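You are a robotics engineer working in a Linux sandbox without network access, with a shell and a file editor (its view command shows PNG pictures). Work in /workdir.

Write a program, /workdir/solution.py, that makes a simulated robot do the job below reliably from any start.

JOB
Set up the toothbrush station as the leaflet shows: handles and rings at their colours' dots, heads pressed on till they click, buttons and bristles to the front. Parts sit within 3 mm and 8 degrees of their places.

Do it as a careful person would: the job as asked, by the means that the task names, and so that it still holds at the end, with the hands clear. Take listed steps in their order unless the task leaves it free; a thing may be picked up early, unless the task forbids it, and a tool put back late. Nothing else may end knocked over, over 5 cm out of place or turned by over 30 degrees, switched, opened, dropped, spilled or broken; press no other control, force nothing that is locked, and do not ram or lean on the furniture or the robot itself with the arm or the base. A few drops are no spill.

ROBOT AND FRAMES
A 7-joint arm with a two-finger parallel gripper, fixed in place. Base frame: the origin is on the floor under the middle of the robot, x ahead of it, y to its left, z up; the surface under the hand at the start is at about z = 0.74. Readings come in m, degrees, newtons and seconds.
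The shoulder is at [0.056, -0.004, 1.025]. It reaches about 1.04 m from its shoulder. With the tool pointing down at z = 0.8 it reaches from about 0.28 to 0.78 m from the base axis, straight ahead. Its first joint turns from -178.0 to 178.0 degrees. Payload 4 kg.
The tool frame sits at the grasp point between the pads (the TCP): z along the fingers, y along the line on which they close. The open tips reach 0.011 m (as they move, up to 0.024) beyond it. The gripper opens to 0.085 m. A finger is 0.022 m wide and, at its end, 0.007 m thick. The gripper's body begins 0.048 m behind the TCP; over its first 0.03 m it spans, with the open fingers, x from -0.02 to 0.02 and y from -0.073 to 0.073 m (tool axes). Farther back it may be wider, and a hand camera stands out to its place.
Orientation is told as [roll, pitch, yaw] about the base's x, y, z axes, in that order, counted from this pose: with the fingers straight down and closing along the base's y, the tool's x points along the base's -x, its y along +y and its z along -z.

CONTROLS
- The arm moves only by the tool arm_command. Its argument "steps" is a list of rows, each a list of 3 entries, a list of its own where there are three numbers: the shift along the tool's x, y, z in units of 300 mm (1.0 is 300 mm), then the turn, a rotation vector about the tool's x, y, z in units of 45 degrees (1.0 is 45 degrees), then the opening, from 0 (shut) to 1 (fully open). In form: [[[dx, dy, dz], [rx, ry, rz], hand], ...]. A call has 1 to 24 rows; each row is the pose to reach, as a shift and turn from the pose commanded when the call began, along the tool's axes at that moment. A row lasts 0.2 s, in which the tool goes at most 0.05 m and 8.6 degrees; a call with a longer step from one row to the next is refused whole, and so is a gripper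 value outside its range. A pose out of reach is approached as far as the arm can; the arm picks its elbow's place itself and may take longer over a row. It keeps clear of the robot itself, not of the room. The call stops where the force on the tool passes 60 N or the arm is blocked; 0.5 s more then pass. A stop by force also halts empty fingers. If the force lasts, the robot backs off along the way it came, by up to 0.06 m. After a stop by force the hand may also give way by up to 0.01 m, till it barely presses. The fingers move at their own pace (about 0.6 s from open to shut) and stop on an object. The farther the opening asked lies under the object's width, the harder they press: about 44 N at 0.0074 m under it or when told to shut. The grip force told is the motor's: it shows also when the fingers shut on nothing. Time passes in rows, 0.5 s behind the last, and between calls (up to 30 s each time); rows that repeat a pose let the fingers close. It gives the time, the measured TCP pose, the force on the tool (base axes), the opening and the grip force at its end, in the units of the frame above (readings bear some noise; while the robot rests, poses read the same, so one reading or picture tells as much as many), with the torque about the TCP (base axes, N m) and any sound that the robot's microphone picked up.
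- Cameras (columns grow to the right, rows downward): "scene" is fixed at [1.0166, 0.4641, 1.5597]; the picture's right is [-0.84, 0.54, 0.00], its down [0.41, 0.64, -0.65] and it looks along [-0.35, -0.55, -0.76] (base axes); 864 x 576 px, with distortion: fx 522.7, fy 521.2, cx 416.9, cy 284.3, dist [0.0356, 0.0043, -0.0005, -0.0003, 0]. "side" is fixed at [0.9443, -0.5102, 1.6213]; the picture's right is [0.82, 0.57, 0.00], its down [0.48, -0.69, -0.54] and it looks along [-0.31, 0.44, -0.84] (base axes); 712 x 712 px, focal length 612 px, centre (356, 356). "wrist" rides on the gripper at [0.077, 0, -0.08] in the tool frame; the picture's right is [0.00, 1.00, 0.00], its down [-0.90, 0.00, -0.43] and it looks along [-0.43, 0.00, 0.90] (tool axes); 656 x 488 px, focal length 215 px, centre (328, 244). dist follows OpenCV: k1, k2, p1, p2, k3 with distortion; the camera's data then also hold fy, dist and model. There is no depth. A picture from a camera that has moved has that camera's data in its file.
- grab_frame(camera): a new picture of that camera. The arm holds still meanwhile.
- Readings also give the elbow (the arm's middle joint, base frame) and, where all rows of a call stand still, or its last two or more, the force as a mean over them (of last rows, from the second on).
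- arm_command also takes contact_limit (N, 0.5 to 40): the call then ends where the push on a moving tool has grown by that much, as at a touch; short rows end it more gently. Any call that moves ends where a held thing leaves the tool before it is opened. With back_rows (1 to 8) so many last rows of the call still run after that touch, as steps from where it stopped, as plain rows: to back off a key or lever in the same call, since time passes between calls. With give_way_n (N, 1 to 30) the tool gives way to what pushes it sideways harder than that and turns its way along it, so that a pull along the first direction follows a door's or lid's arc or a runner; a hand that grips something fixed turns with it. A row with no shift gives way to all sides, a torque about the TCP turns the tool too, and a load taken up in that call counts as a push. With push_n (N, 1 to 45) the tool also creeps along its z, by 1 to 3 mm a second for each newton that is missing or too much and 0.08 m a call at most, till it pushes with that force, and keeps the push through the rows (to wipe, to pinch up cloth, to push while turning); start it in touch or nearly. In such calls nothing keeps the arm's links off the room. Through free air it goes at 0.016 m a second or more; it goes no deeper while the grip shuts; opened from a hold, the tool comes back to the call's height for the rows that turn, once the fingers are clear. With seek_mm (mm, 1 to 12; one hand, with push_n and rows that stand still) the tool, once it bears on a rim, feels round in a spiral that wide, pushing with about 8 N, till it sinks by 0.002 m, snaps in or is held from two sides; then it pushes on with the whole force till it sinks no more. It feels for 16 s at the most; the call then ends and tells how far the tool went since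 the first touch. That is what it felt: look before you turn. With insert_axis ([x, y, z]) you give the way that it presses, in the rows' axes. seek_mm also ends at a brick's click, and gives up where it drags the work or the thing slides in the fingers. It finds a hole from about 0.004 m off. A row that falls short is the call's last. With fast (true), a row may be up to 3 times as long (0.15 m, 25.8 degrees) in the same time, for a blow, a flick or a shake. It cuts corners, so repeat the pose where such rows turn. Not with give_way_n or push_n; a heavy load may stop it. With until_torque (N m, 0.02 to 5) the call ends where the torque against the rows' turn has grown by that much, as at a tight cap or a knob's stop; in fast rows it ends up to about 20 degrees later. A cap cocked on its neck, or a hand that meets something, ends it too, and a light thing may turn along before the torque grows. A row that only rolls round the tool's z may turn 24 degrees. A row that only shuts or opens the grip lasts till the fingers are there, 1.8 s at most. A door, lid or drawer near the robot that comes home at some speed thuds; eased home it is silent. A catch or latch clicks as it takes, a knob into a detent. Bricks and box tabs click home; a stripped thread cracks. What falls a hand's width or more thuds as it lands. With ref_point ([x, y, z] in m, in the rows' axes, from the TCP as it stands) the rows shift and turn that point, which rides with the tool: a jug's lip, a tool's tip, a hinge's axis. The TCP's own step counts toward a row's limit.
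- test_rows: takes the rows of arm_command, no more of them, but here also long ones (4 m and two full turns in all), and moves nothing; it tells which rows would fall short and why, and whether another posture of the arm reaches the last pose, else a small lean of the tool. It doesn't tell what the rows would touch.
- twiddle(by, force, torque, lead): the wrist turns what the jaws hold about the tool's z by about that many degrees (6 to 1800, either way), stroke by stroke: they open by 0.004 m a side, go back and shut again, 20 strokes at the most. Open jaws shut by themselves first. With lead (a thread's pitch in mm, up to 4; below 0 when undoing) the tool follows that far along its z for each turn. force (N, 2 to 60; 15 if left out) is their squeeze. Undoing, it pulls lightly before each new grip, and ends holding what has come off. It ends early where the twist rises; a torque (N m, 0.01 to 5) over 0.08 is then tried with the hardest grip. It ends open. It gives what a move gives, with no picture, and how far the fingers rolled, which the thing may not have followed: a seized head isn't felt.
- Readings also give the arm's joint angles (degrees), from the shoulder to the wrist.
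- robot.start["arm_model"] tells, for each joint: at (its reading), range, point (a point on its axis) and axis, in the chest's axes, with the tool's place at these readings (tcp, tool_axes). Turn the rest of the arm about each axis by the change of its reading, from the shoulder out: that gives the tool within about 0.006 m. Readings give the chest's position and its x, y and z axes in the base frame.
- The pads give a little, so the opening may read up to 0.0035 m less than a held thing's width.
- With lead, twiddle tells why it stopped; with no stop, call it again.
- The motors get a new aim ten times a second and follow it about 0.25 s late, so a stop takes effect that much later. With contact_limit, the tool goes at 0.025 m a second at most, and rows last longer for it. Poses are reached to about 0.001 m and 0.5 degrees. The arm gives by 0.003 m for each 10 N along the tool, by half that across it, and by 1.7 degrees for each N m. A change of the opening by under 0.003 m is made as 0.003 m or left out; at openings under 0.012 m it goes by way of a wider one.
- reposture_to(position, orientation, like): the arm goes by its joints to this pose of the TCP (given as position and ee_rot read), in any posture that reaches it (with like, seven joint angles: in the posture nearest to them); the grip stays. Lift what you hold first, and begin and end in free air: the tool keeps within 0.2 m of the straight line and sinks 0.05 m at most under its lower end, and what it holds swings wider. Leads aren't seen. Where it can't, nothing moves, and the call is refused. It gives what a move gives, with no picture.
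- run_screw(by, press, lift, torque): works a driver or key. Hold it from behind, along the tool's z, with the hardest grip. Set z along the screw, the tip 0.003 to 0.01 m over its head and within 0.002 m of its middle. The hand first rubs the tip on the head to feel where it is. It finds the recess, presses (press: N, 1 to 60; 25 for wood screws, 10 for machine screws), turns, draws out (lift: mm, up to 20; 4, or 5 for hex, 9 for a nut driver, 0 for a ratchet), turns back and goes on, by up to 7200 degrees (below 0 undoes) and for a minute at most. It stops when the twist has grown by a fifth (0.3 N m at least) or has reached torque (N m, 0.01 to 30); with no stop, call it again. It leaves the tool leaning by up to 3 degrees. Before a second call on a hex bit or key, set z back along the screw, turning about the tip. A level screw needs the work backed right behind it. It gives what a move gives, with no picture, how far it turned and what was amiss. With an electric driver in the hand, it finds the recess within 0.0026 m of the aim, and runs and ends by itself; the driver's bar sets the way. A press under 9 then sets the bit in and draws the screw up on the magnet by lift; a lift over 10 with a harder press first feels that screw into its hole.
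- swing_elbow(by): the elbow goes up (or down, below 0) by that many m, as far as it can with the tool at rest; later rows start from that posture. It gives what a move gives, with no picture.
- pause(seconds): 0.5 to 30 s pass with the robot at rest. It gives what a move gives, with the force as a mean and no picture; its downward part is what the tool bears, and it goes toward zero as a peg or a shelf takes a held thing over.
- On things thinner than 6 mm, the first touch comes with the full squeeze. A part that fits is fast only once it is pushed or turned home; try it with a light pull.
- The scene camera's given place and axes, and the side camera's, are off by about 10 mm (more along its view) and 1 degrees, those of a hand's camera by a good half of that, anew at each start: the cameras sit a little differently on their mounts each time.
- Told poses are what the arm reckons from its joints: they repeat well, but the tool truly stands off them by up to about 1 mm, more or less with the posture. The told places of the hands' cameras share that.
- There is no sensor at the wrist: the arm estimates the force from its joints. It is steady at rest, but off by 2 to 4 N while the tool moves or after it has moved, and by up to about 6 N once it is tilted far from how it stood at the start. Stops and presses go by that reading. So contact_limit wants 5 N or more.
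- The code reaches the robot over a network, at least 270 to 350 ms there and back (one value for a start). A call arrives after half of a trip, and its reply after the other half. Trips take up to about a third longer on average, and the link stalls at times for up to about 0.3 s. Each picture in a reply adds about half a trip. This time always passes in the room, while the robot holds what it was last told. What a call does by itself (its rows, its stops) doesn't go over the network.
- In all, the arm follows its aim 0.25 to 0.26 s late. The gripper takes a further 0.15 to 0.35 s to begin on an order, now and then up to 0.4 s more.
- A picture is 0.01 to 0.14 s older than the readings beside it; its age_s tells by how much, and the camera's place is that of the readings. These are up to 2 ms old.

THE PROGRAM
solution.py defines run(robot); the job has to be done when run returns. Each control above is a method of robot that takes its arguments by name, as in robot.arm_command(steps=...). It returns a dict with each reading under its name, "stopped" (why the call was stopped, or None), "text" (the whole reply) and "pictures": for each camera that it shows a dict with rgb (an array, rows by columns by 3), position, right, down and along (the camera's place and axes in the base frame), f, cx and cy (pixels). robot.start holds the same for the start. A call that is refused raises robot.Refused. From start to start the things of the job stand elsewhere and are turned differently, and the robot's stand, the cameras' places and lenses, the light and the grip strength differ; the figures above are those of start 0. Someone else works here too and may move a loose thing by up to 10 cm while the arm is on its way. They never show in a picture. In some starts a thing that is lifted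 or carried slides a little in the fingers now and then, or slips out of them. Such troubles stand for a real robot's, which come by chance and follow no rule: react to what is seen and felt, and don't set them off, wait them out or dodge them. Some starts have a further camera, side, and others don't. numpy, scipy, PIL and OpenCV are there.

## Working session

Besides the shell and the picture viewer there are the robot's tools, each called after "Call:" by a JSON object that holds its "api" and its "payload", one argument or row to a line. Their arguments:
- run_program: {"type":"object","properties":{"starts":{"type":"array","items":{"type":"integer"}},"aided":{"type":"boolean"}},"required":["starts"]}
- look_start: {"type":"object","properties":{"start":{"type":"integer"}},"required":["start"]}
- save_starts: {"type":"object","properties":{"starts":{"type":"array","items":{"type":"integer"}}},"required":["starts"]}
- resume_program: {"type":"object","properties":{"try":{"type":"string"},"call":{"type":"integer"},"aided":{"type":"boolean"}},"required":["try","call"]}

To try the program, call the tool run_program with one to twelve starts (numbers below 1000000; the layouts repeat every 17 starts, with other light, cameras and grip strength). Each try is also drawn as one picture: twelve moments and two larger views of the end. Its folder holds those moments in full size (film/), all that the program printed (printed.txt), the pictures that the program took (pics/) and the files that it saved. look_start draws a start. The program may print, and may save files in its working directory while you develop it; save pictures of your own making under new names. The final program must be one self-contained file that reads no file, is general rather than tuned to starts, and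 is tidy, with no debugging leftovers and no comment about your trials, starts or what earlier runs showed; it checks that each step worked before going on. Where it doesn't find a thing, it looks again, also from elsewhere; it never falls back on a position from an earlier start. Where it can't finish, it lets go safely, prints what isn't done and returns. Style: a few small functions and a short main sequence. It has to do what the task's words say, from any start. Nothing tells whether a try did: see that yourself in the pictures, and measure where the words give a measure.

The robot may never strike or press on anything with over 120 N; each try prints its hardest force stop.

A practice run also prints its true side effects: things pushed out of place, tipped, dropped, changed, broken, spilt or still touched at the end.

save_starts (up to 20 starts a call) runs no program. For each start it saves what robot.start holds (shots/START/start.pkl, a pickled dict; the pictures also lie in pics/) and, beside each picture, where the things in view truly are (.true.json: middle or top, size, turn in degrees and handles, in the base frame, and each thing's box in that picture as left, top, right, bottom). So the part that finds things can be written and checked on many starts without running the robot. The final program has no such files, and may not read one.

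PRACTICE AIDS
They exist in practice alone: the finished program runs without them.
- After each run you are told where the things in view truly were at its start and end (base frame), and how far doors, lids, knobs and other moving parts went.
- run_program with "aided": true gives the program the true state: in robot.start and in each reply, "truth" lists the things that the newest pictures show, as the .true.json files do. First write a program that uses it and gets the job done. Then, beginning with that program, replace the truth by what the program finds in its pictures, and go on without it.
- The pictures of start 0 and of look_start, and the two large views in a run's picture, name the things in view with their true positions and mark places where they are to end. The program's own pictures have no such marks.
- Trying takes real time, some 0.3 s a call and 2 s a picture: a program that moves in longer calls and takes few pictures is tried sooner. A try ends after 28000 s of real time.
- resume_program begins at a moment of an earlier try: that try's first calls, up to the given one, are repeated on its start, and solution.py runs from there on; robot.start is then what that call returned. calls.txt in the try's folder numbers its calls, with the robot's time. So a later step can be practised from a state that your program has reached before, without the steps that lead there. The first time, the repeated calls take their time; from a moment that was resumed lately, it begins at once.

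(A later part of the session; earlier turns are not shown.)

View /workdir/v/m0.png

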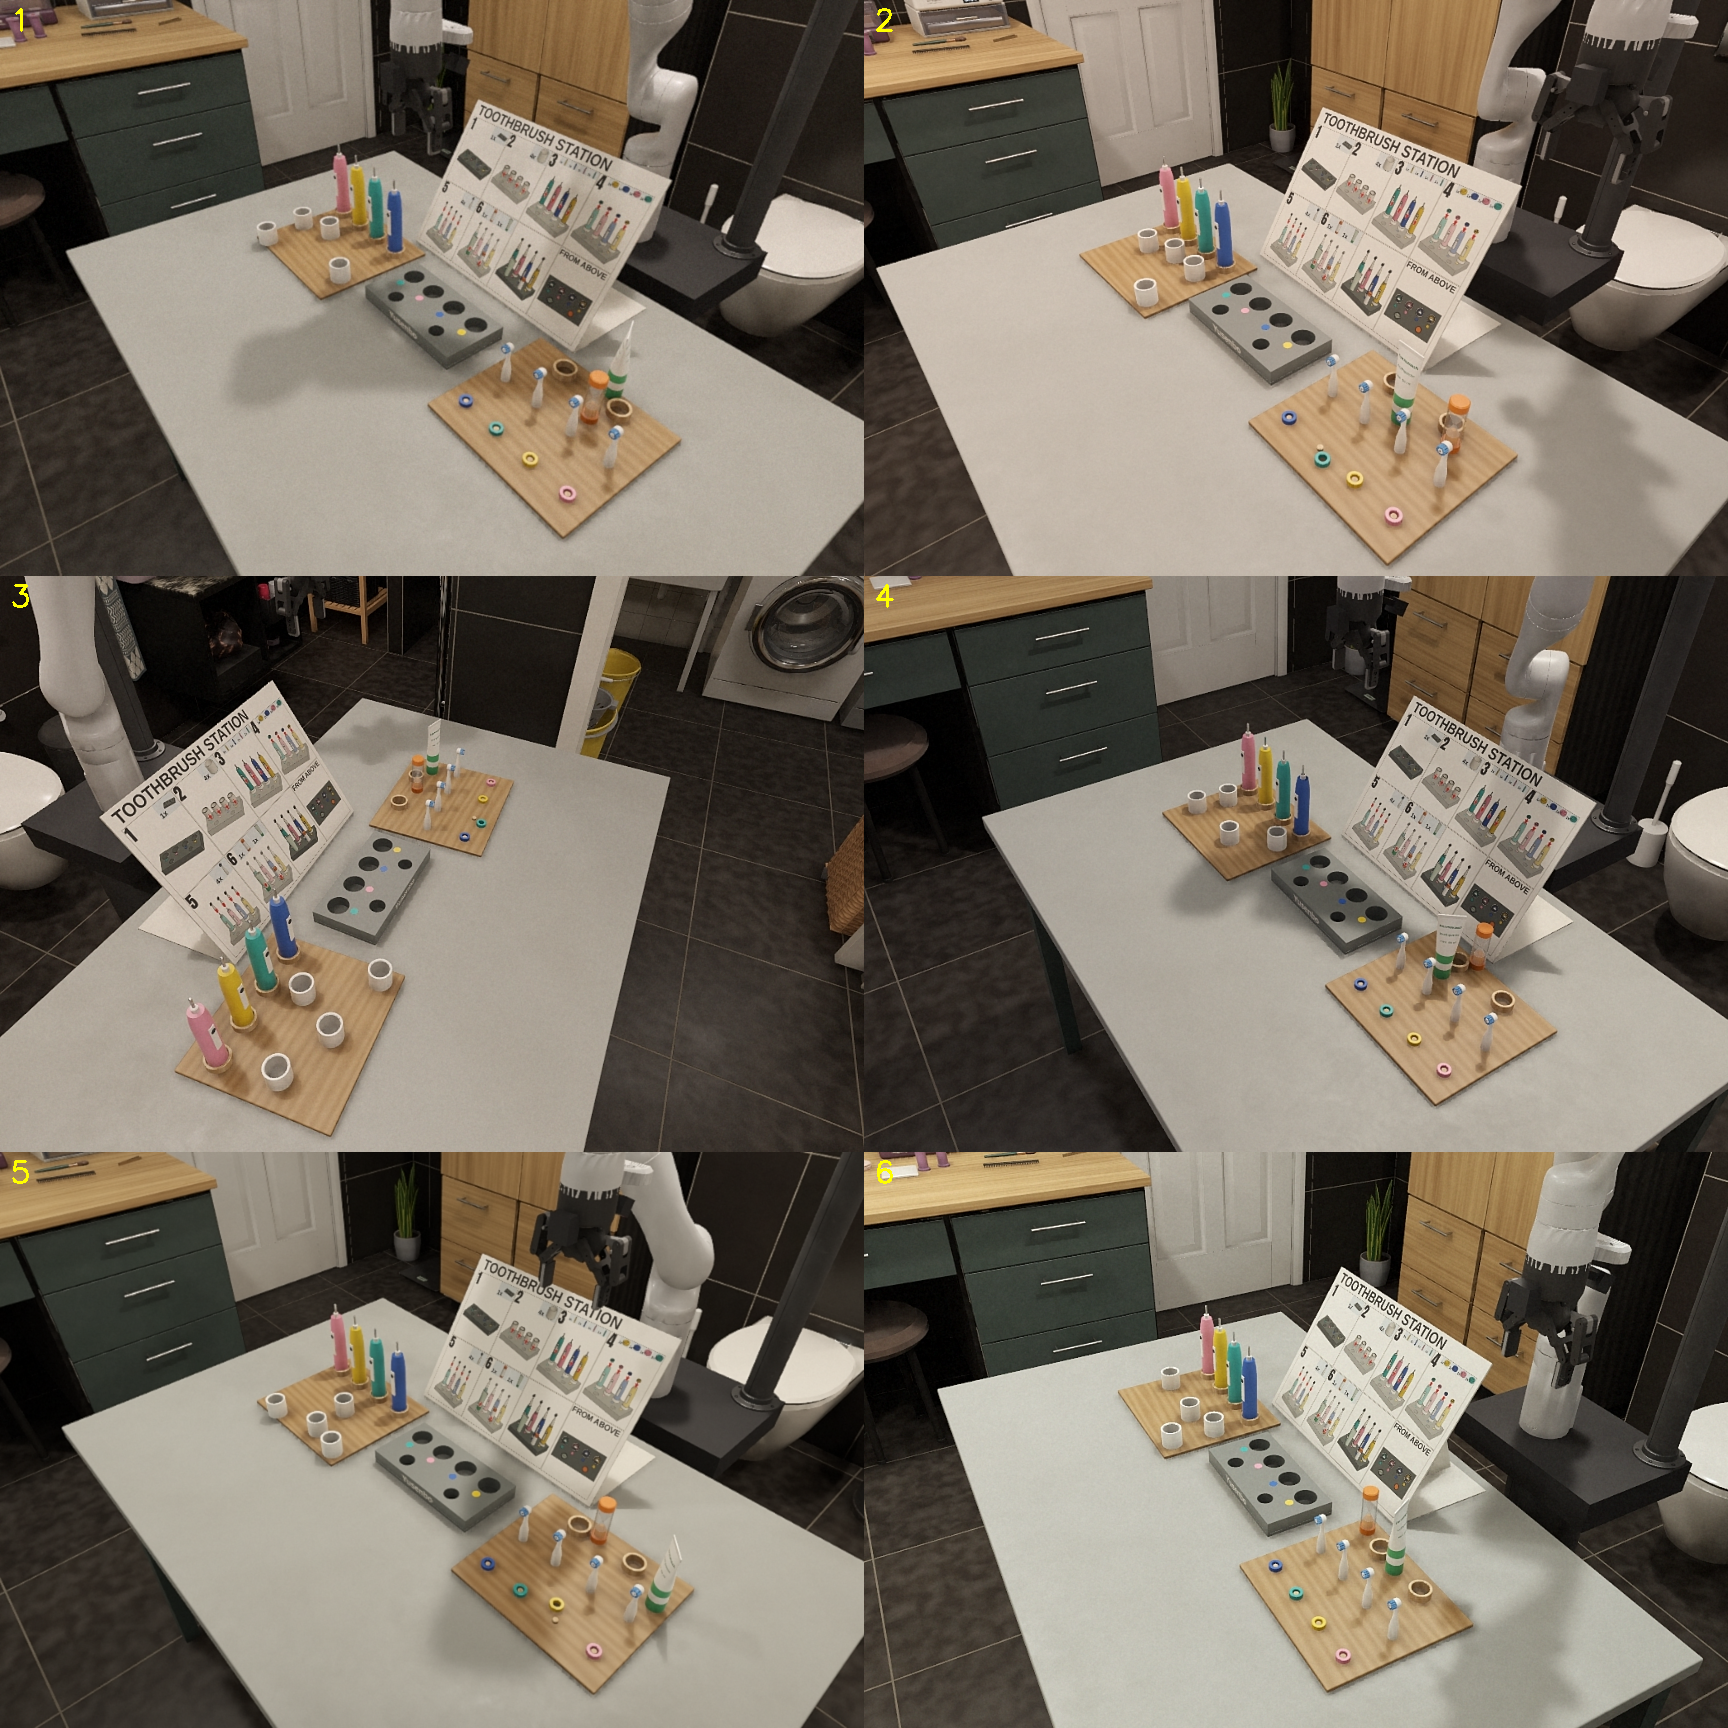

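```bash
cd /workdir; python3 -c "
import json,glob,pickle
for s in range(6,17):
    st=pickle.load(open(f'shots/{s}/start.pkl','rb'))
    print('==',s,st['position'],st['ee_rot'],st['joint angles'],[(c,p['position'].round(2).tolist(),p['f']) for c,p in st['pictures'].items() if c!='wrist'])
    seen={}
    for f in glob.glob(f'shots/{s}/pics/*.true.json'):
        for t in json.load(open(f))['things']:
            seen[(t['name'],tuple(t['centre']))]=t
    print('; '.join('%s %.3f %.3f %d%s'%(''.join(w[:3] for w in k[0].split()),*seen[k]['centre'][:2],seen[k]['yaw'],' tilt' if seen[k]['tilt'] else '') for k in sorted(seen)))
"
```

```text
== 6 [0.3939, 0.2375, 1.0868] [0.0, 0.0, 0.0] [18.0, 14.9, -23.1, 82.9, 5.8, 83.3, 138.9] [('scene', [1.11, 0.86, 1.6], 785.1), ('side', [1.08, -0.53, 1.58], 611.8)]
blubruhan 0.560 -0.269 90; blumarrin 0.705 0.109 90; bruhea 0.627 0.109 90; bruhea 0.627 0.173 90; dricup 0.638 -0.263 -70; dricup 0.647 -0.458 69; dricup 0.657 -0.332 41; dricup 0.722 -0.265 49; mintootub 0.549 0.196 -154; pinbruhan 0.560 -0.461 90; pinmarrin 0.705 0.301 90; santim 0.536 0.104 -117; teabruhan 0.560 -0.333 90; teamarrin 0.705 0.173 90; yelbruhan 0.560 -0.397 90; yelmarrin 0.705 0.237 90
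== 7 [0.4797, 0.2573, 1.0039] [0.1, -0.1, 0.0] [18.1, 28.6, -21.6, 78.7, 10.5, 74.6, 139.9] [('scene', [0.91, 0.66, 1.41], 537.9), ('side', [1.07, -0.66, 1.41], 657.1)]
blubruhan 0.577 -0.213 94; blumarrin 0.708 0.150 87; bruhea 0.630 0.154 87; bruhea 0.633 0.218 87; dricup 0.636 -0.331 6; dricup 0.642 -0.394 176; dricup 0.704 -0.286 -160; dricup 0.717 -0.213 111; mintootub 0.568 0.237 129; pinbruhan 0.589 -0.405 94; pinmarrin 0.717 0.342 87; santim 0.553 0.153 -66; teabruhan 0.581 -0.277 94; teamarrin 0.711 0.214 87; yelbruhan 0.585 -0.341 94; yelmarrin 0.699 0.273 104
== 8 [0.4498, 0.2963, 1.0371] [0.0, 0.0, -0.1] [31.4, 25.9, -9.3, 74.9, 4.1, 79.5, 139.4] [('scene', [1.19, 0.49, 1.45], 632.0), ('side', [1.12, -0.93, 1.66], 978.1)]
blubruhan 0.560 -0.219 90; blumarrin 0.717 0.156 90; bruhea 0.639 0.155 90; bruhea 0.639 0.219 90; dricup 0.610 -0.338 90; dricup 0.645 -0.396 12; dricup 0.725 -0.213 30; dricup 0.726 -0.340 -99; mintootub 0.583 0.354 -11; pinbruhan 0.560 -0.411 90; pinmarrin 0.715 0.348 90; santim 0.532 0.326 -12; teabruhan 0.560 -0.283 90; teamarrin 0.696 0.204 -24; yelbruhan 0.560 -0.347 90; yelmarrin 0.701 0.280 -169
== 9 [0.4853, 0.098, 1.0733] [0.0, -0.1, 0.0] [-24.6, 28.1, -61.4, 79.4, 24.5, 86.6, 144.8] [('scene', [1.08, 0.76, 1.35], 613.3), ('side', [1.19, -0.63, 1.75], 954.1)]
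blubruhan 0.510 -0.069 90; blumarrin 0.636 0.316 -102; bruhea 0.577 0.309 90; bruhea 0.577 0.373 90; dricup 0.596 -0.182 -87; dricup 0.635 -0.261 90; dricup 0.672 -0.103 -115; dricup 0.687 -0.255 -93; mintootub 0.509 0.409 -23; pinbruhan 0.510 -0.261 90; pinmarrin 0.655 0.501 90; santim 0.495 0.455 90; teabruhan 0.510 -0.133 90; teamarrin 0.647 0.393 -163; yelbruhan 0.510 -0.197 90; yelmarrin 0.640 0.440 -87
== 10 [0.5375, -0.1108, 1.0197] [0.0, 0.0, 0.0] [12.5, 29.6, 42.9, 78.6, -20.0, 79.4, -149.7] [('scene', [1.13, 0.94, 1.57], 785.1), ('side', [1.0, -0.73, 1.39], 678.9)]
blubruhan 0.560 -0.219 90; blumarrin 0.708 0.170 89; bruhea 0.630 0.172 89; bruhea 0.632 0.236 89; dricup 0.614 -0.294 -114; dricup 0.621 -0.362 117; dricup 0.671 -0.206 150; dricup 0.733 -0.338 -96; mintootub 0.573 0.247 -65; pinbruhan 0.560 -0.411 90; pinmarrin 0.712 0.362 89; santim 0.565 0.351 -78; teabruhan 0.560 -0.283 90; teamarrin 0.709 0.234 89; yelbruhan 0.560 -0.347 90; yelmarrin 0.710 0.298 89
== 11 [0.3369, 0.2628, 1.0181] [0.0, 0.0, 0.0] [37.3, 12.2, -7.3, 98.1, 1.7, 69.8, 134.9] [('scene', [1.02, 0.43, 1.54], 601.7), ('side', [0.93, -0.63, 1.56], 706.6)]
blubruhan 0.547 -0.258 90; blumarrin 0.659 0.097 89; bruhea 0.582 0.097 89; bruhea 0.582 0.161 89; dricup 0.596 -0.259 -95; dricup 0.604 -0.422 6; dricup 0.619 -0.369 170; dricup 0.671 -0.387 90; mintootub 0.521 0.167 84; pinbruhan 0.546 -0.450 90; pinmarrin 0.661 0.289 89; santim 0.524 0.220 139; teabruhan 0.547 -0.322 90; teamarrin 0.657 0.179 165; yelbruhan 0.546 -0.386 90; yelmarrin 0.661 0.225 89
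== 12 [0.2052, -0.4114, 1.0694] [0.0, 0.0, 0.0] [-70.6, 17.3, 0.1, 81.3, 0.0, 81.3, -109.2] [('scene', [1.21, -0.27, 1.45], 553.3), ('side', [0.38, -1.44, 1.6], 945.7)]
blubruhan 0.312 -0.480 45; blumarrin 0.661 -0.309 -104; bruhea 0.627 -0.260 45; bruhea 0.672 -0.215 45; dricup 0.233 -0.650 30; dricup 0.318 -0.701 -133; dricup 0.384 -0.628 147; dricup 0.432 -0.599 -49; mintootub 0.638 -0.140 -50; pinbruhan 0.176 -0.616 45; pinmarrin 0.817 -0.179 45; santim 0.722 -0.112 -152; teabruhan 0.267 -0.525 45; teamarrin 0.727 -0.270 45; yelbruhan 0.222 -0.571 45; yelmarrin 0.755 -0.229 149
== 13 [0.3035, -0.3453, 0.9949] [0.0, -0.1, 0.0] [-55.1, 18.3, 0.0, 94.2, -0.1, 67.5, -124.9] [('scene', [1.15, 0.39, 1.54], 618.1), ('side', [0.85, -0.74, 1.54], 676.1)]
blubruhan 0.531 -0.261 88; blumarrin 0.647 0.136 -123; bruhea 0.584 0.118 90; bruhea 0.584 0.182 90; dricup 0.577 -0.334 84; dricup 0.586 -0.393 -40; dricup 0.685 -0.289 -19; dricup 0.688 -0.443 -95; mintootub 0.502 0.165 90; pinbruhan 0.524 -0.453 88; pinmarrin 0.645 0.307 102; santim 0.506 0.107 88; teabruhan 0.529 -0.325 88; teamarrin 0.662 0.182 90; yelbruhan 0.526 -0.389 88; yelmarrin 0.662 0.246 90
== 14 [0.5316, -0.1119, 1.0222] [0.0, 0.0, 0.0] [10.1, 27.8, 38.3, 79.4, -17.1, 78.7, -151.7] [('scene', [1.16, -0.48, 1.5], 650.4), ('side', [1.42, 0.64, 1.73], 978.1)]
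blubruhan 0.560 -0.169 90; blumarrin 0.705 0.209 90; bruhea 0.627 0.209 90; bruhea 0.627 0.273 90; dricup 0.622 -0.306 -1; dricup 0.622 -0.167 93; dricup 0.727 -0.195 -12; dricup 0.731 -0.355 9; mintootub 0.562 0.292 120; pinbruhan 0.560 -0.361 90; pinmarrin 0.721 0.413 162; santim 0.545 0.355 90; teabruhan 0.560 -0.233 90; teamarrin 0.705 0.273 90; yelbruhan 0.560 -0.297 90; yelmarrin 0.705 0.337 90
== 15 [0.4634, -0.2839, 1.0229] [-0.1, -0.1, 0.0] [-18.5, 27.3, 27.4, 77.3, -12.5, 78.2, -134.2] [('scene', [1.24, 0.48, 1.39], 648.9), ('side', [1.13, -0.46, 1.62], 619.7)]
blubruhan 0.595 -0.257 81; blumarrin 0.703 0.130 -159; bruhea 0.640 0.171 92; bruhea 0.643 0.108 92; dricup 0.632 -0.361 -88; dricup 0.704 -0.359 24; dricup 0.719 -0.277 81; dricup 0.729 -0.448 28; mintootub 0.588 0.107 27; pinbruhan 0.564 -0.446 81; pinmarrin 0.713 0.302 92; santim 0.576 0.220 160; teabruhan 0.585 -0.320 81; teamarrin 0.718 0.174 92; yelbruhan 0.575 -0.383 81; yelmarrin 0.716 0.238 92
== 16 [0.5355, -0.0122, 1.0118] [0.1, -0.2, -0.1] [-35.6, 36.7, -61.2, 80.5, 32.0, 81.1, 154.6] [('scene', [1.2, 0.91, 1.6], 785.1), ('side', [1.38, -0.78, 1.6], 931.5)]
blubruhan 0.560 -0.169 90; blumarrin 0.710 0.196 90; bruhea 0.632 0.196 90; bruhea 0.632 0.260 90; dricup 0.625 -0.156 -18; dricup 0.627 -0.366 78; dricup 0.685 -0.361 90; dricup 0.732 -0.303 24; mintootub 0.529 0.322 173; pinbruhan 0.560 -0.361 90; pinmarrin 0.711 0.388 90; santim 0.583 0.354 9; teabruhan 0.560 -0.233 90; teamarrin 0.710 0.260 90; yelbruhan 0.560 -0.297 90; yelmarrin 0.717 0.311 23
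```

View /workdir/v/m1.png

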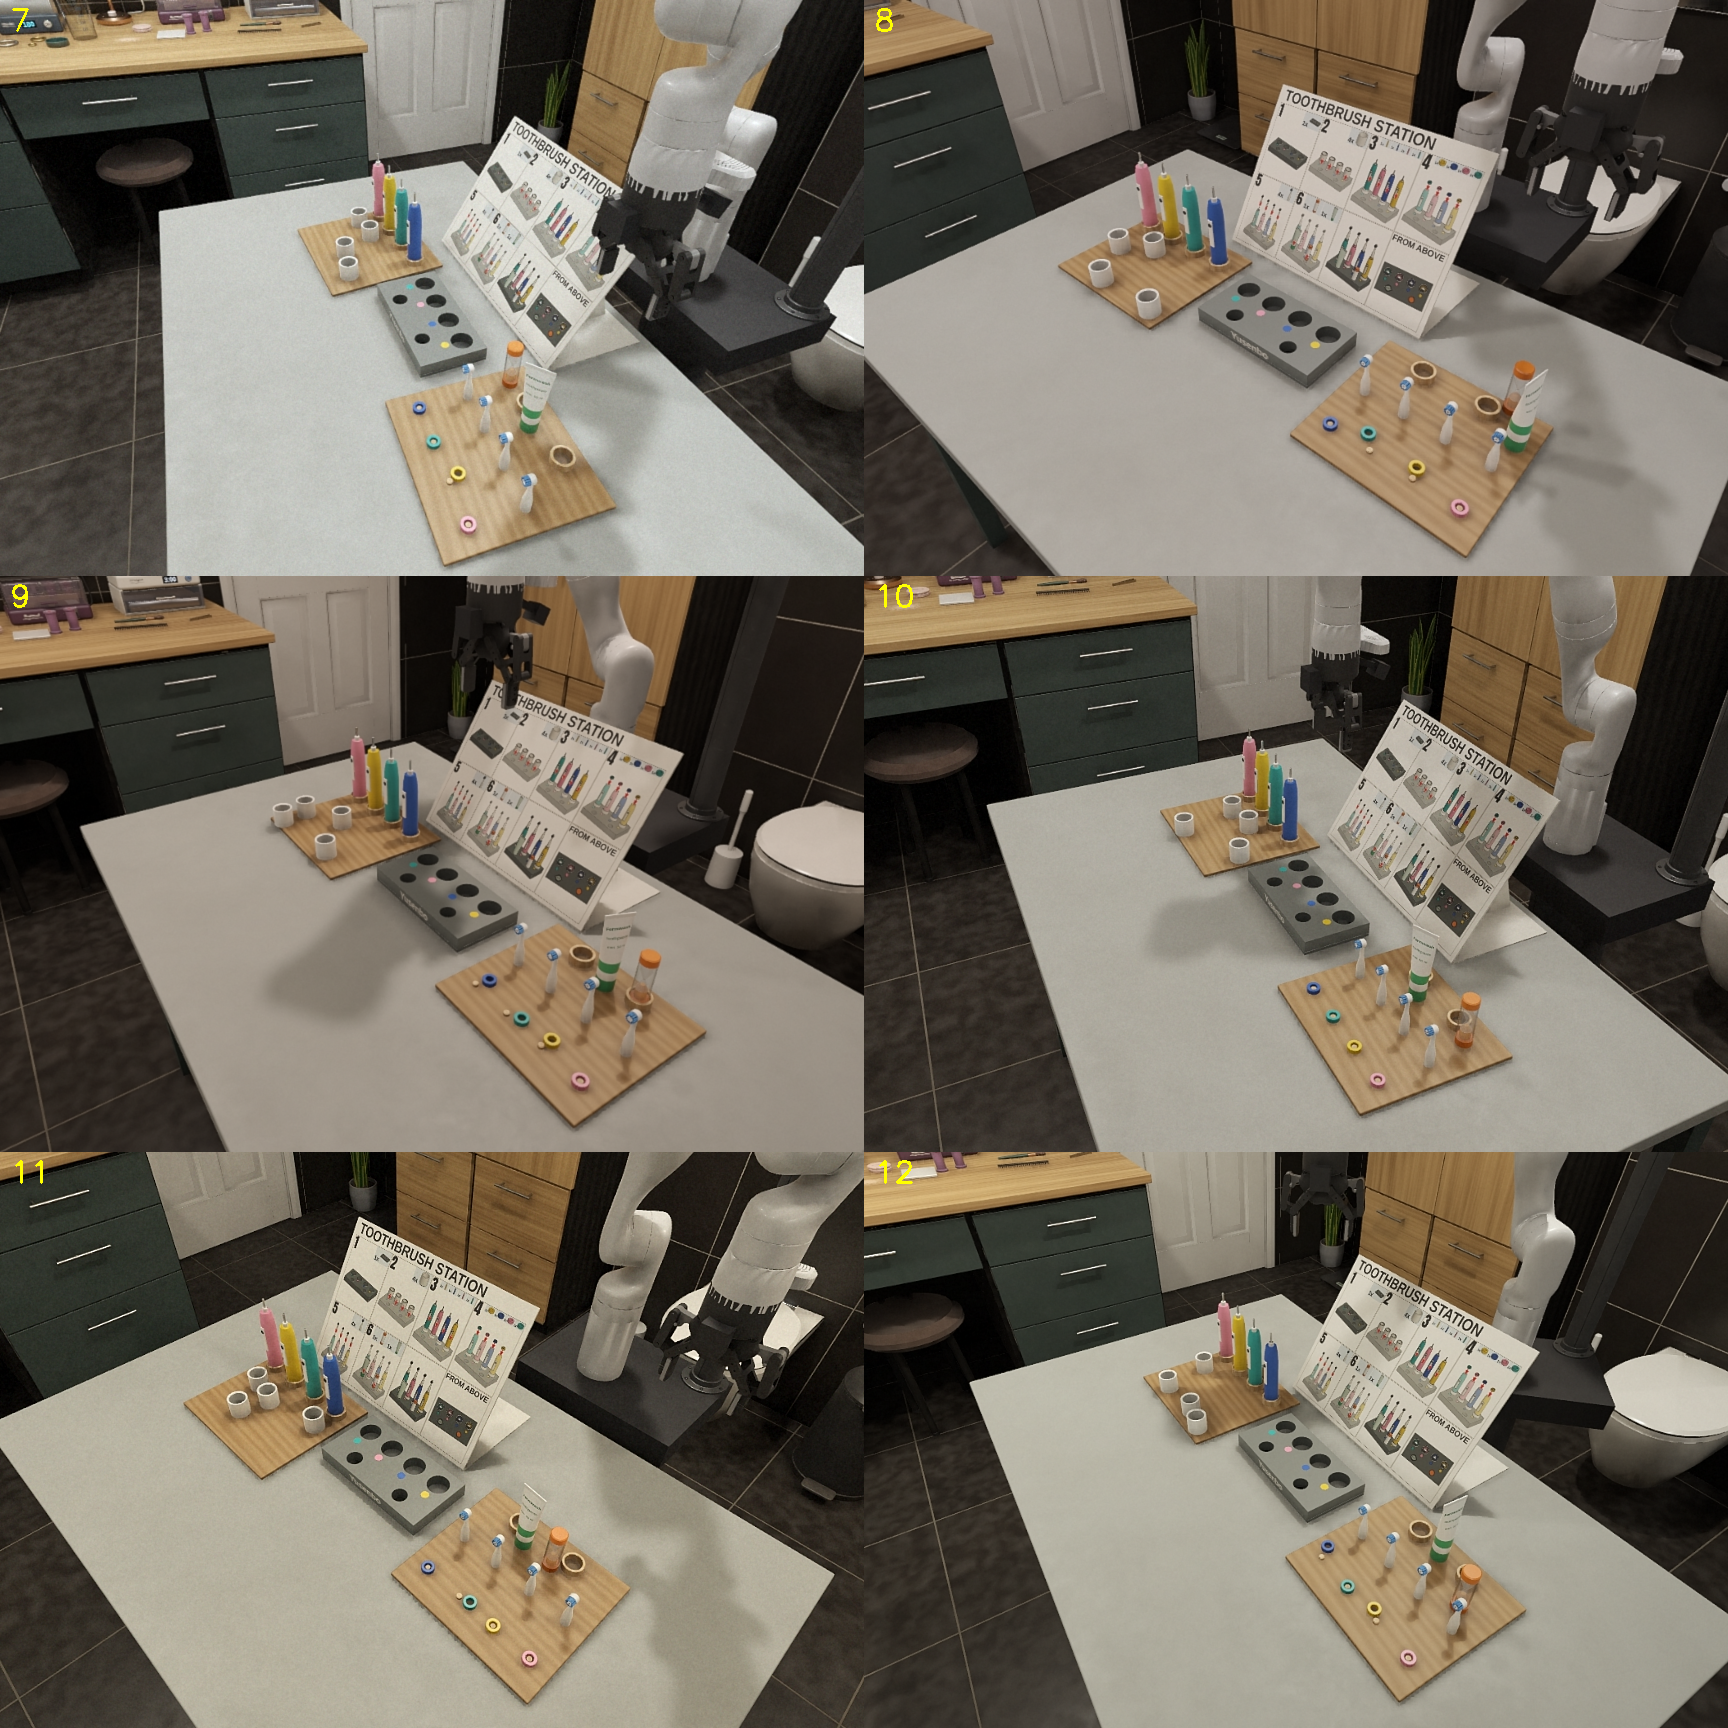

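View /workdir/v/m2.png

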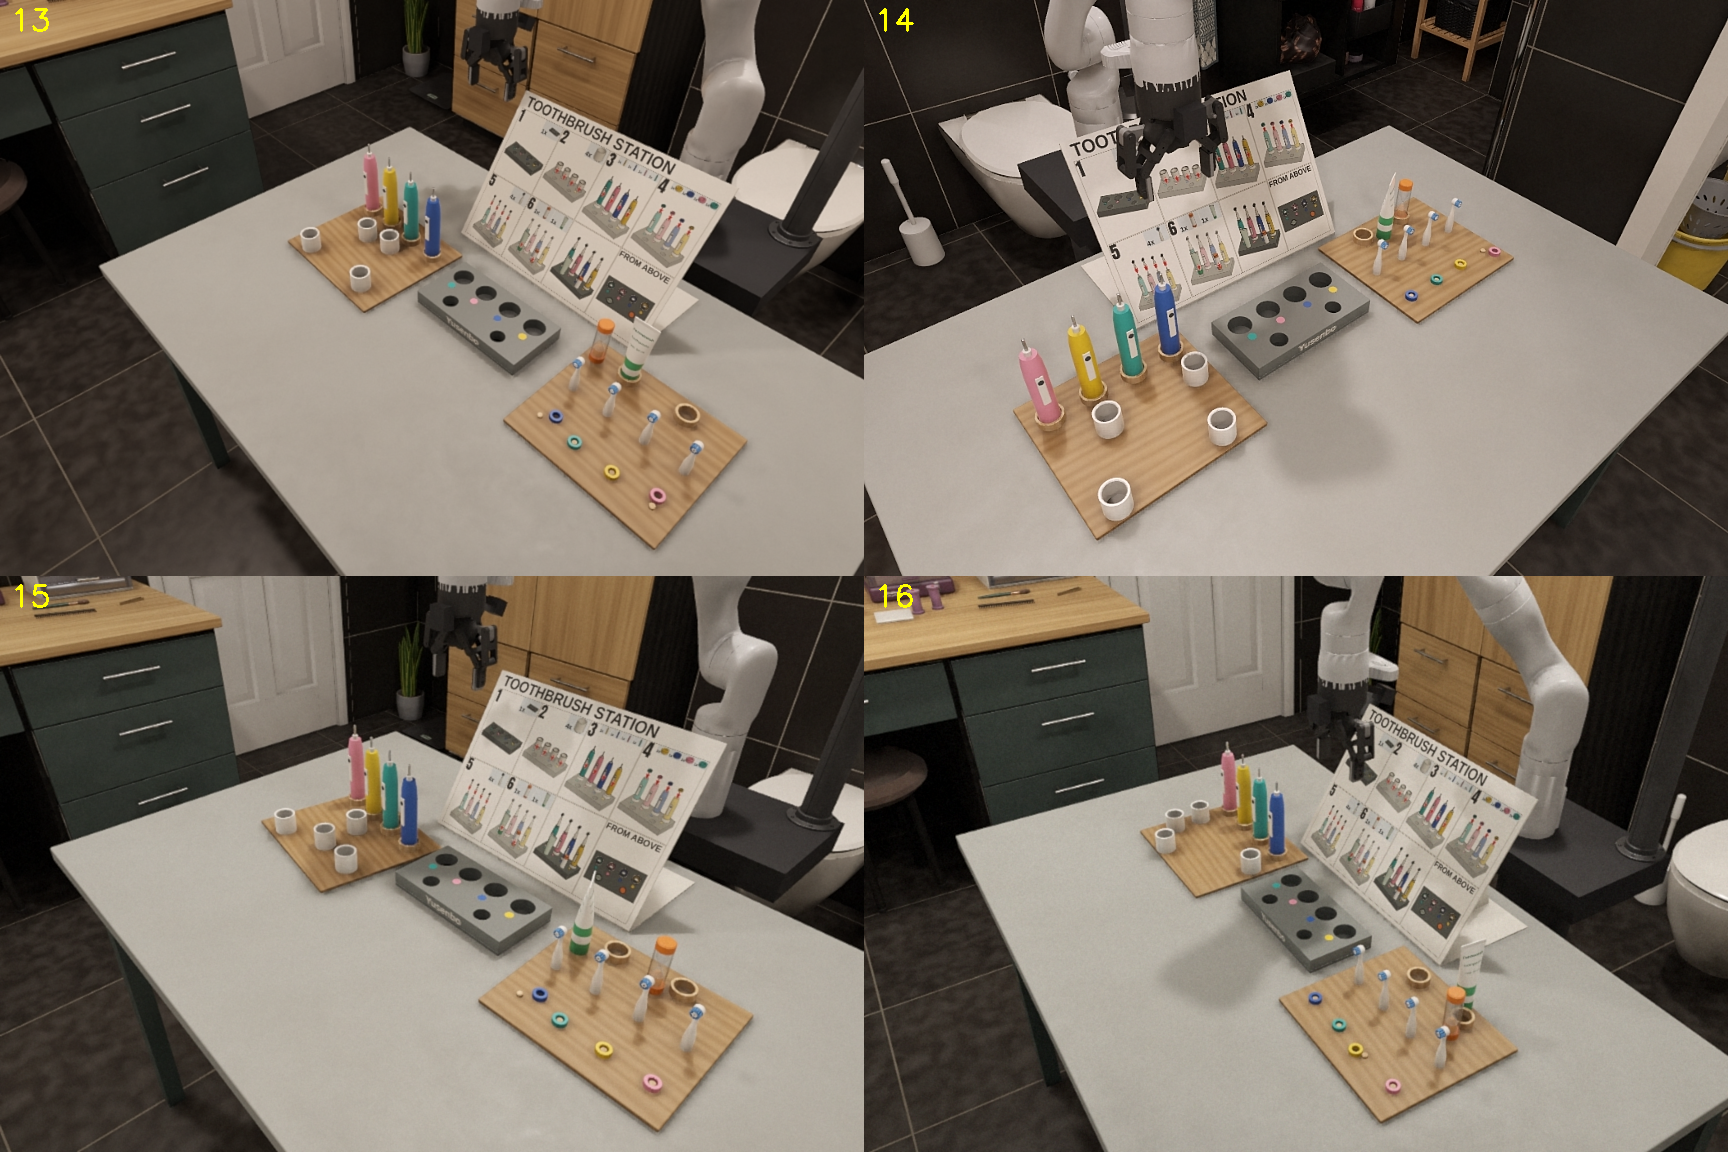

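```bash
cd /workdir; mkdir -p dev; cat > dev/g.py <<'EOF'
import numpy as np, cv2, json, pickle, glob
def ray(c,uv):
    K=np.array([[c['f'],0,c['cx']],[0,c.get('fy',c['f']),c['cy']],[0,0,1.]])
    d=np.array(c.get('dist',np.zeros(5)),float)
    n=cv2.undistortPoints(np.array(uv,float).reshape(-1,1,2),K,d).reshape(-1,2)
    v=n[:,:1]*np.array(c['right'])+n[:,1:]*np.array(c['down'])+np.array(c['along'])
    return v/np.linalg.norm(v,axis=1,keepdims=True)
def onz(c,uv,z):
    v=ray(c,uv); p=np.array(c['position']); return p+v*((z-p[2])/v[:,2:])
def tri(obs):
    A=np.zeros((3,3));b=np.zeros(3)
    for c,uv in obs:
        v=ray(c,uv)[0];M=np.eye(3)-np.outer(v,v);A+=M;b+=M@np.array(c['position'])
    return np.linalg.solve(A,b)
def proj(c,P):
    P=np.array(P,float).reshape(-1,3)-np.array(c['position'])
    q=P@np.array([c['right'],c['down'],c['along']]).T
    K=np.array([[c['f'],0,c['cx']],[0,c.get('fy',c['f']),c['cy']],[0,0,1.]])
    return cv2.projectPoints(q,np.zeros(3),np.zeros(3),K,np.array(c.get('dist',np.zeros(5)),float))[0].reshape(-1,2)
def load(path):
    c=json.load(open(path+'.json')); c['rgb']=cv2.imread(path+'.png')[:,:,::-1].copy(); return c
EOF
cd dev; python3 -c "
from g import *
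a=load('../shots/0/pics/000_scene');b=load('../shots/0/pics/000_side')
A=lambda x,y:(430+x/4.5,100+y/4.5)
B=lambda x,y:(100+x/4,80+y/4)
for n,p,q in [('TL',A(375,62),B(22,652)),('TR',A(1160,610),B(795,22)),('BL',A(72,618),B(500,1262)),('BR',A(660,1218),B(1085,635)),('h1',A(48,820),B(882,1135)),('h2',A(118,900),B(962,1040)),('h3',A(195,985),B(1040,950)),('h4',A(274,1075),B(1112,865)),('pink',A(60,930),B(1023,1075)),('blue',A(134,1016),B(1100,984))]:
    print(n,tri([(a,p),(b,q)]).round(4))
"; cd ..; python3 -c "
import cv2
im=cv2.imread('shots/14/pics/000_scene.png')
cv2.imwrite('v/a.png',cv2.resize(im[160:550,130:680],None,fx=3,fy=3,interpolation=cv2.INTER_CUBIC))
"
```

```text
TL [ 0.3374 -0.229   0.9928]
TR [0.3441 0.1947 1.0008]
BL [ 0.4883 -0.2296  0.7238]
BR [0.4942 0.195  0.733 ]
h1 [ 0.5924 -0.1021  0.7529]
h2 [ 0.5933 -0.0454  0.7548]
h3 [0.5941 0.0117 0.7564]
h4 [0.5948 0.0675 0.7578]
pink [ 0.6247 -0.0451  0.7548]
blue [0.6258 0.0113 0.7568]
```

View /workdir/v/a.png

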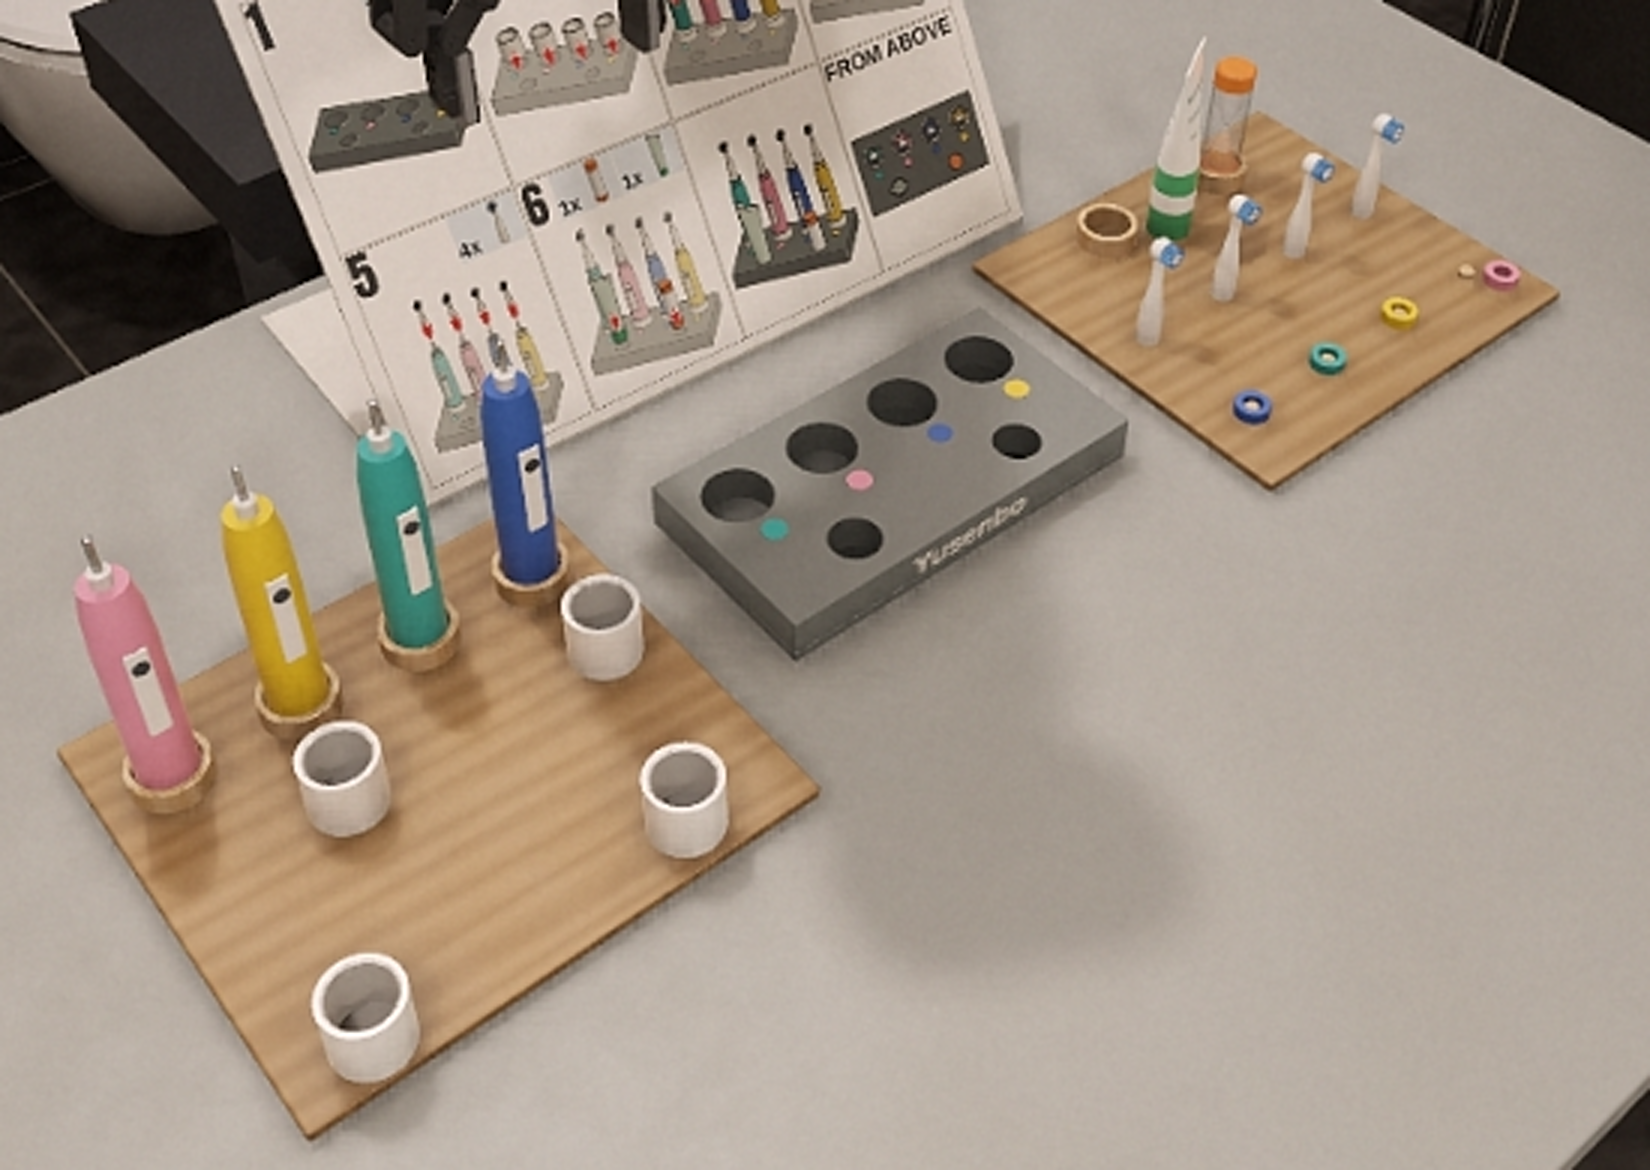

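```bash
cd /workdir; cat > dev/arm0.py <<'EOF'
import numpy as np, time
from scipy.spatial.transform import Rotation as Rot
DOWN=np.diag([-1.,1.,-1.])
def rot(roll,pitch,yaw): return Rot.from_euler('xyz',[roll,pitch,yaw],degrees=True).as_matrix()@DOWN
class Arm:
    def __init__(s,robot):
        s.robot=robot; s.last=robot.start
        s.p=np.array(s.last['position']); s.R=rot(*s.last['ee_rot']); s.hand=1.0
    def rows(s,p,R,step=0.045,turn=8.0):
        d=s.R.T@(np.array(p)-s.p); w=Rot.from_matrix(s.R.T@R).as_rotvec(degrees=True)
        n=int(max(1,np.ceil(np.linalg.norm(d)/step),np.ceil(np.linalg.norm(w)/turn)))
        return [[(d*k/n/0.3).tolist(),(w*k/n/45).tolist(),s.hand] for k in range(1,n+1)]
    def go(s,p,R=None,step=0.045,**kw):
        R=s.R if R is None else R
        rows=s.rows(p,R,step)
        t=time.time()
        s.last=s.robot.arm_command(steps=rows,**kw)
        s.p=np.array(p,float); s.R=R
        print('go',np.round(p,4),len(rows),'->',s.last['position'],s.last['ee_rot'],s.last['joint angles'],s.last['force'],s.last['stopped'],s.last['time'],list(s.last.get('pictures',{})))
        return s.last
    def grip(s,w):
        s.hand=w/0.085
        s.last=s.robot.arm_command(steps=[[[0,0,0],[0,0,0],s.hand]])
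        print('grip',w,s.last['grip_width'],s.last['grip_force'],s.last['time'])
EOF
cat dev/arm0.py > solution.py; cat >> solution.py <<'EOF'
def run(robot):
    a=Arm(robot)
    a.go([0.45,-0.2,1.12])
    print(a.last['text'])
    a.go([0.52,-0.1,1.12],rot(0,0,90))
    a.go([0.60,-0.02,1.10],rot(0,0,179))
    r=robot.grab_frame(camera='wrist'); print(r['text'], r.keys())
    for p in [[0.62,-0.02,0.95],[0.62,-0.02,0.85]]:
        a.go(p,rot(0,0,180)); robot.grab_frame(camera='wrist')
    for p in [[0.56,0.12,0.86],[0.56,0.02,0.86],[0.56,-0.08,0.86]]:
        a.go(p,rot(0,30,180)); robot.grab_frame(camera='wrist')
    a.go([0.62,-0.02,1.0],rot(0,0,180))
    a.go([0.68,-0.32,0.96]); robot.grab_frame(camera='wrist')
    a.go([0.66,-0.32,0.86]); robot.grab_frame(camera='wrist')
    a.go([0.66,-0.32,0.96])
    a.go([0.582,-0.278,0.96]); robot.grab_frame(camera='wrist')
    a.go([0.582,-0.278,1.0])
    a.go([0.66,0.25,1.0]); robot.grab_frame(camera='wrist')
    a.go([0.66,0.25,0.90]); robot.grab_frame(camera='wrist')
    a.go([0.70,0.223,0.85]); robot.grab_frame(camera='wrist')
    a.go([0.627,0.223,0.87]); 
    a.grip(0.03); robot.grab_frame(camera='wrist')
    a.grip(0.0); robot.grab_frame(camera='wrist')
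    a.go([0.627,0.223,1.0]); 
    for p in ([0.73,-0.45,0.77],[0.79,0,0.77],[0.72,0.41,0.76]):
        print(robot.test_rows(steps=a.rows(p,rot(0,0,180)))['text'])
EOF
```

```text
(no output)
```

Call:
{"api": "run_program", "payload": {
  "starts": [0]
}}

```text
start 0: the program ran to its end; ended at 51 s after 38 calls; force stops 0; side effects: none; picture: runs/002_start0/film.png
truly, at the start (base frame, m): drip cup middle [0.633, -0.423, 0.766], turned -92.0 degrees; teal brush handle middle [0.582, -0.278, 0.829], turned 85.0 degrees; teal marker ring middle [0.705, 0.223, 0.752], turned 90.0 degrees; drip cup middle [0.692, -0.413, 0.766], turned 24.0 degrees; pink brush handle middle [0.571, -0.405, 0.829], turned 85.0 degrees; pink marker ring middle [0.705, 0.351, 0.752], turned 90.0 degrees; drip cup middle [0.659, -0.276, 0.766], turned -177.0 degrees; blue brush handle middle [0.587, -0.214, 0.829], turned 85.0 degrees; blue marker ring middle [0.705, 0.159, 0.752], turned 90.0 degrees; drip cup middle [0.665, -0.351, 0.766], turned -8.0 degrees; yellow brush handle middle [0.577, -0.342, 0.829], turned 85.0 degrees; yellow marker ring middle [0.712, 0.3, 0.752], turned -65.0 degrees; mint toothpaste tube middle [0.562, 0.174, 0.811], turned 128.0 degrees; sand timer middle [0.572, 0.321, 0.79], turned 134.0 degrees; brush head middle [0.627, 0.159, 0.784], turned 90.0 degrees; brush head middle [0.627, 0.223, 0.784], turned 90.0 degrees
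truly, at the end (base frame, m): drip cup middle [0.633, -0.423, 0.766], turned -92.0 degrees; teal brush handle middle [0.582, -0.278, 0.829], turned 85.0 degrees; teal marker ring middle [0.705, 0.223, 0.752], turned 90.0 degrees; drip cup middle [0.692, -0.413, 0.766], turned 24.0 degrees; pink brush handle middle [0.571, -0.405, 0.829], turned 85.0 degrees; pink marker ring middle [0.705, 0.351, 0.752], turned 90.0 degrees; drip cup middle [0.659, -0.276, 0.766], turned -177.0 degrees; blue brush handle middle [0.587, -0.214, 0.829], turned 85.0 degrees; blue marker ring middle [0.705, 0.159, 0.752], turned 90.0 degrees; drip cup middle [0.665, -0.351, 0.766], turned -8.0 degrees; yellow brush handle middle [0.577, -0.342, 0.829], turned 85.0 degrees; yellow marker ring middle [0.712, 0.3, 0.752], turned -65.0 degrees; mint toothpaste tube middle [0.563, 0.174, 0.811], turned 132.0 degrees; sand timer middle [0.572, 0.321, 0.79], turned 134.0 degrees; brush head middle [0.627, 0.159, 0.784], turned 90.0 degrees; brush head middle [0.627, 0.223, 0.784], turned 90.0 degrees
 15.4 []
go [0.56 0.02 0.86] 3 -> [0.5596, 0.0202, 0.8605] [0.0, 29.9, 180.0] [5.0, 26.6, 2.4, 123.3, 62.2, 0.6, -65.3] [0.0, 0.7, -1.2] None 17.4 []
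go [ 0.56 -0.08  0.86] 3 -> [0.5599, -0.0795, 0.8605] [-0.1, 30.1, 179.9] [-28.4, 29.3, -20.3, 121.3, 65.9, 3.4, -52.0] [0.5, 0.1, -1.9] None 19.3 []
go [ 0.62 -0.02  1.  ] 4 -> [0.62, -0.0192, 1.0001] [0.0, 0.0, -179.9] [-15.5, 39.4, -28.0, 62.5, 17.5, 81.9, -9.2] [-0.1, 0.4, -1.4] None 22.8 []
go [ 0.68 -0.32  0.96] 7 -> [0.6777, -0.3191, 0.9589] [0.1, 0.5, -179.9] [-28.4, 70.0, -40.0, 4.0, 39.0, 106.5, 25.8] [0.1, 1.0, -0.3] None 26.4 []
go [ 0.66 -0.32  0.86] 3 -> [0.6601, -0.3199, 0.8603] [-0.1, 0.1, -179.9] [-38.5, 66.3, -40.6, 37.3, 36.7, 84.1, 15.2] [-1.8, -1.0, -0.6] None 28.6 []
go [ 0.66 -0.32  0.96] 3 -> [0.6604, -0.3189, 0.9601] [-0.2, 0.2, -179.8] [-33.9, 63.8, -39.3, 20.8, 34.9, 99.4, 20.9] [-1.1, -0.1, -1.0] None 30.6 []
go [ 0.582 -0.278  0.96 ] 2 -> [0.5816, -0.2781, 0.9599] [0.0, 0.2, -179.9] [-46.7, 49.1, -44.9, 59.0, 32.5, 82.8, 9.2] [-1.9, -1.2, -0.8] None 32.2 []
go [ 0.582 -0.278  1.   ] 1 -> [0.5816, -0.2779, 1.0006] [-0.1, 0.2, -179.9] [-45.4, 47.6, -44.7, 53.2, 31.2, 88.9, 11.1] [-1.4, -0.9, -2.0] None 33.8 []
go [0.66 0.25 1.  ] 12 -> [0.6604, 0.2504, 1.0001] [0.0, 0.1, -180.0] [14.2, 56.9, -38.9, 29.4, 32.3, 98.9, -32.4] [-0.9, -0.3, -1.7] None 37.2 []
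go [0.66 0.25 0.9 ] 3 -> [0.6606, 0.2494, 0.9006] [0.1, 0.0, -180.0] [9.9, 59.4, -40.1, 45.6, 34.0, 83.5, -37.5] [-0.5, 1.3, 0.1] None 39.2 []
go [0.7   0.223 0.85 ] 2 -> [0.7005, 0.2227, 0.8491] [0.0, -0.2, -180.0] [8.9, 66.2, -38.3, 38.9, 34.8, 82.3, -32.0] [-1.1, -0.3, -0.1] None 41.0 []
go [0.627 0.223 0.87 ] 2 -> [0.6273, 0.2225, 0.8697] [0.0, 0.1, 180.0] [4.3, 55.5, -40.8, 62.3, 34.3, 73.1, -41.5] [-1.5, 0.7, -2.3] None 43.0 []
grip 0.03 0.0304 0.0 44.8
grip 0.0 0.0 35.1 47.0
go [0.627 0.223 1.   ] 3 -> [0.6276, 0.2228, 0.9989] [0.0, -0.1, -180.0] [6.8, 50.2, -42.7, 47.1, 31.4, 91.4, -36.6] [-1.3, 1.2, -0.1] None 49.7 []
would fall short: row 14, 15, 16 (row 14: joint 4 at its end (1 is at the shoulder); short by 0.035 m and 0.0 degrees; no clear posture reaches the last pose from here; it does with the tool turned by [0.0, -30.0, 0.0] degrees about the base axes)
every row is in reach
would fall short: row 6, 7, 8 (row 6: joint 4 at its end (1 is at the shoulder); short by 0.008 m and 0.0 degrees; no clear posture reaches the last pose from here; it does with the tool turned by [21.0, -21.0, 0.0] degrees about the base axes)
```

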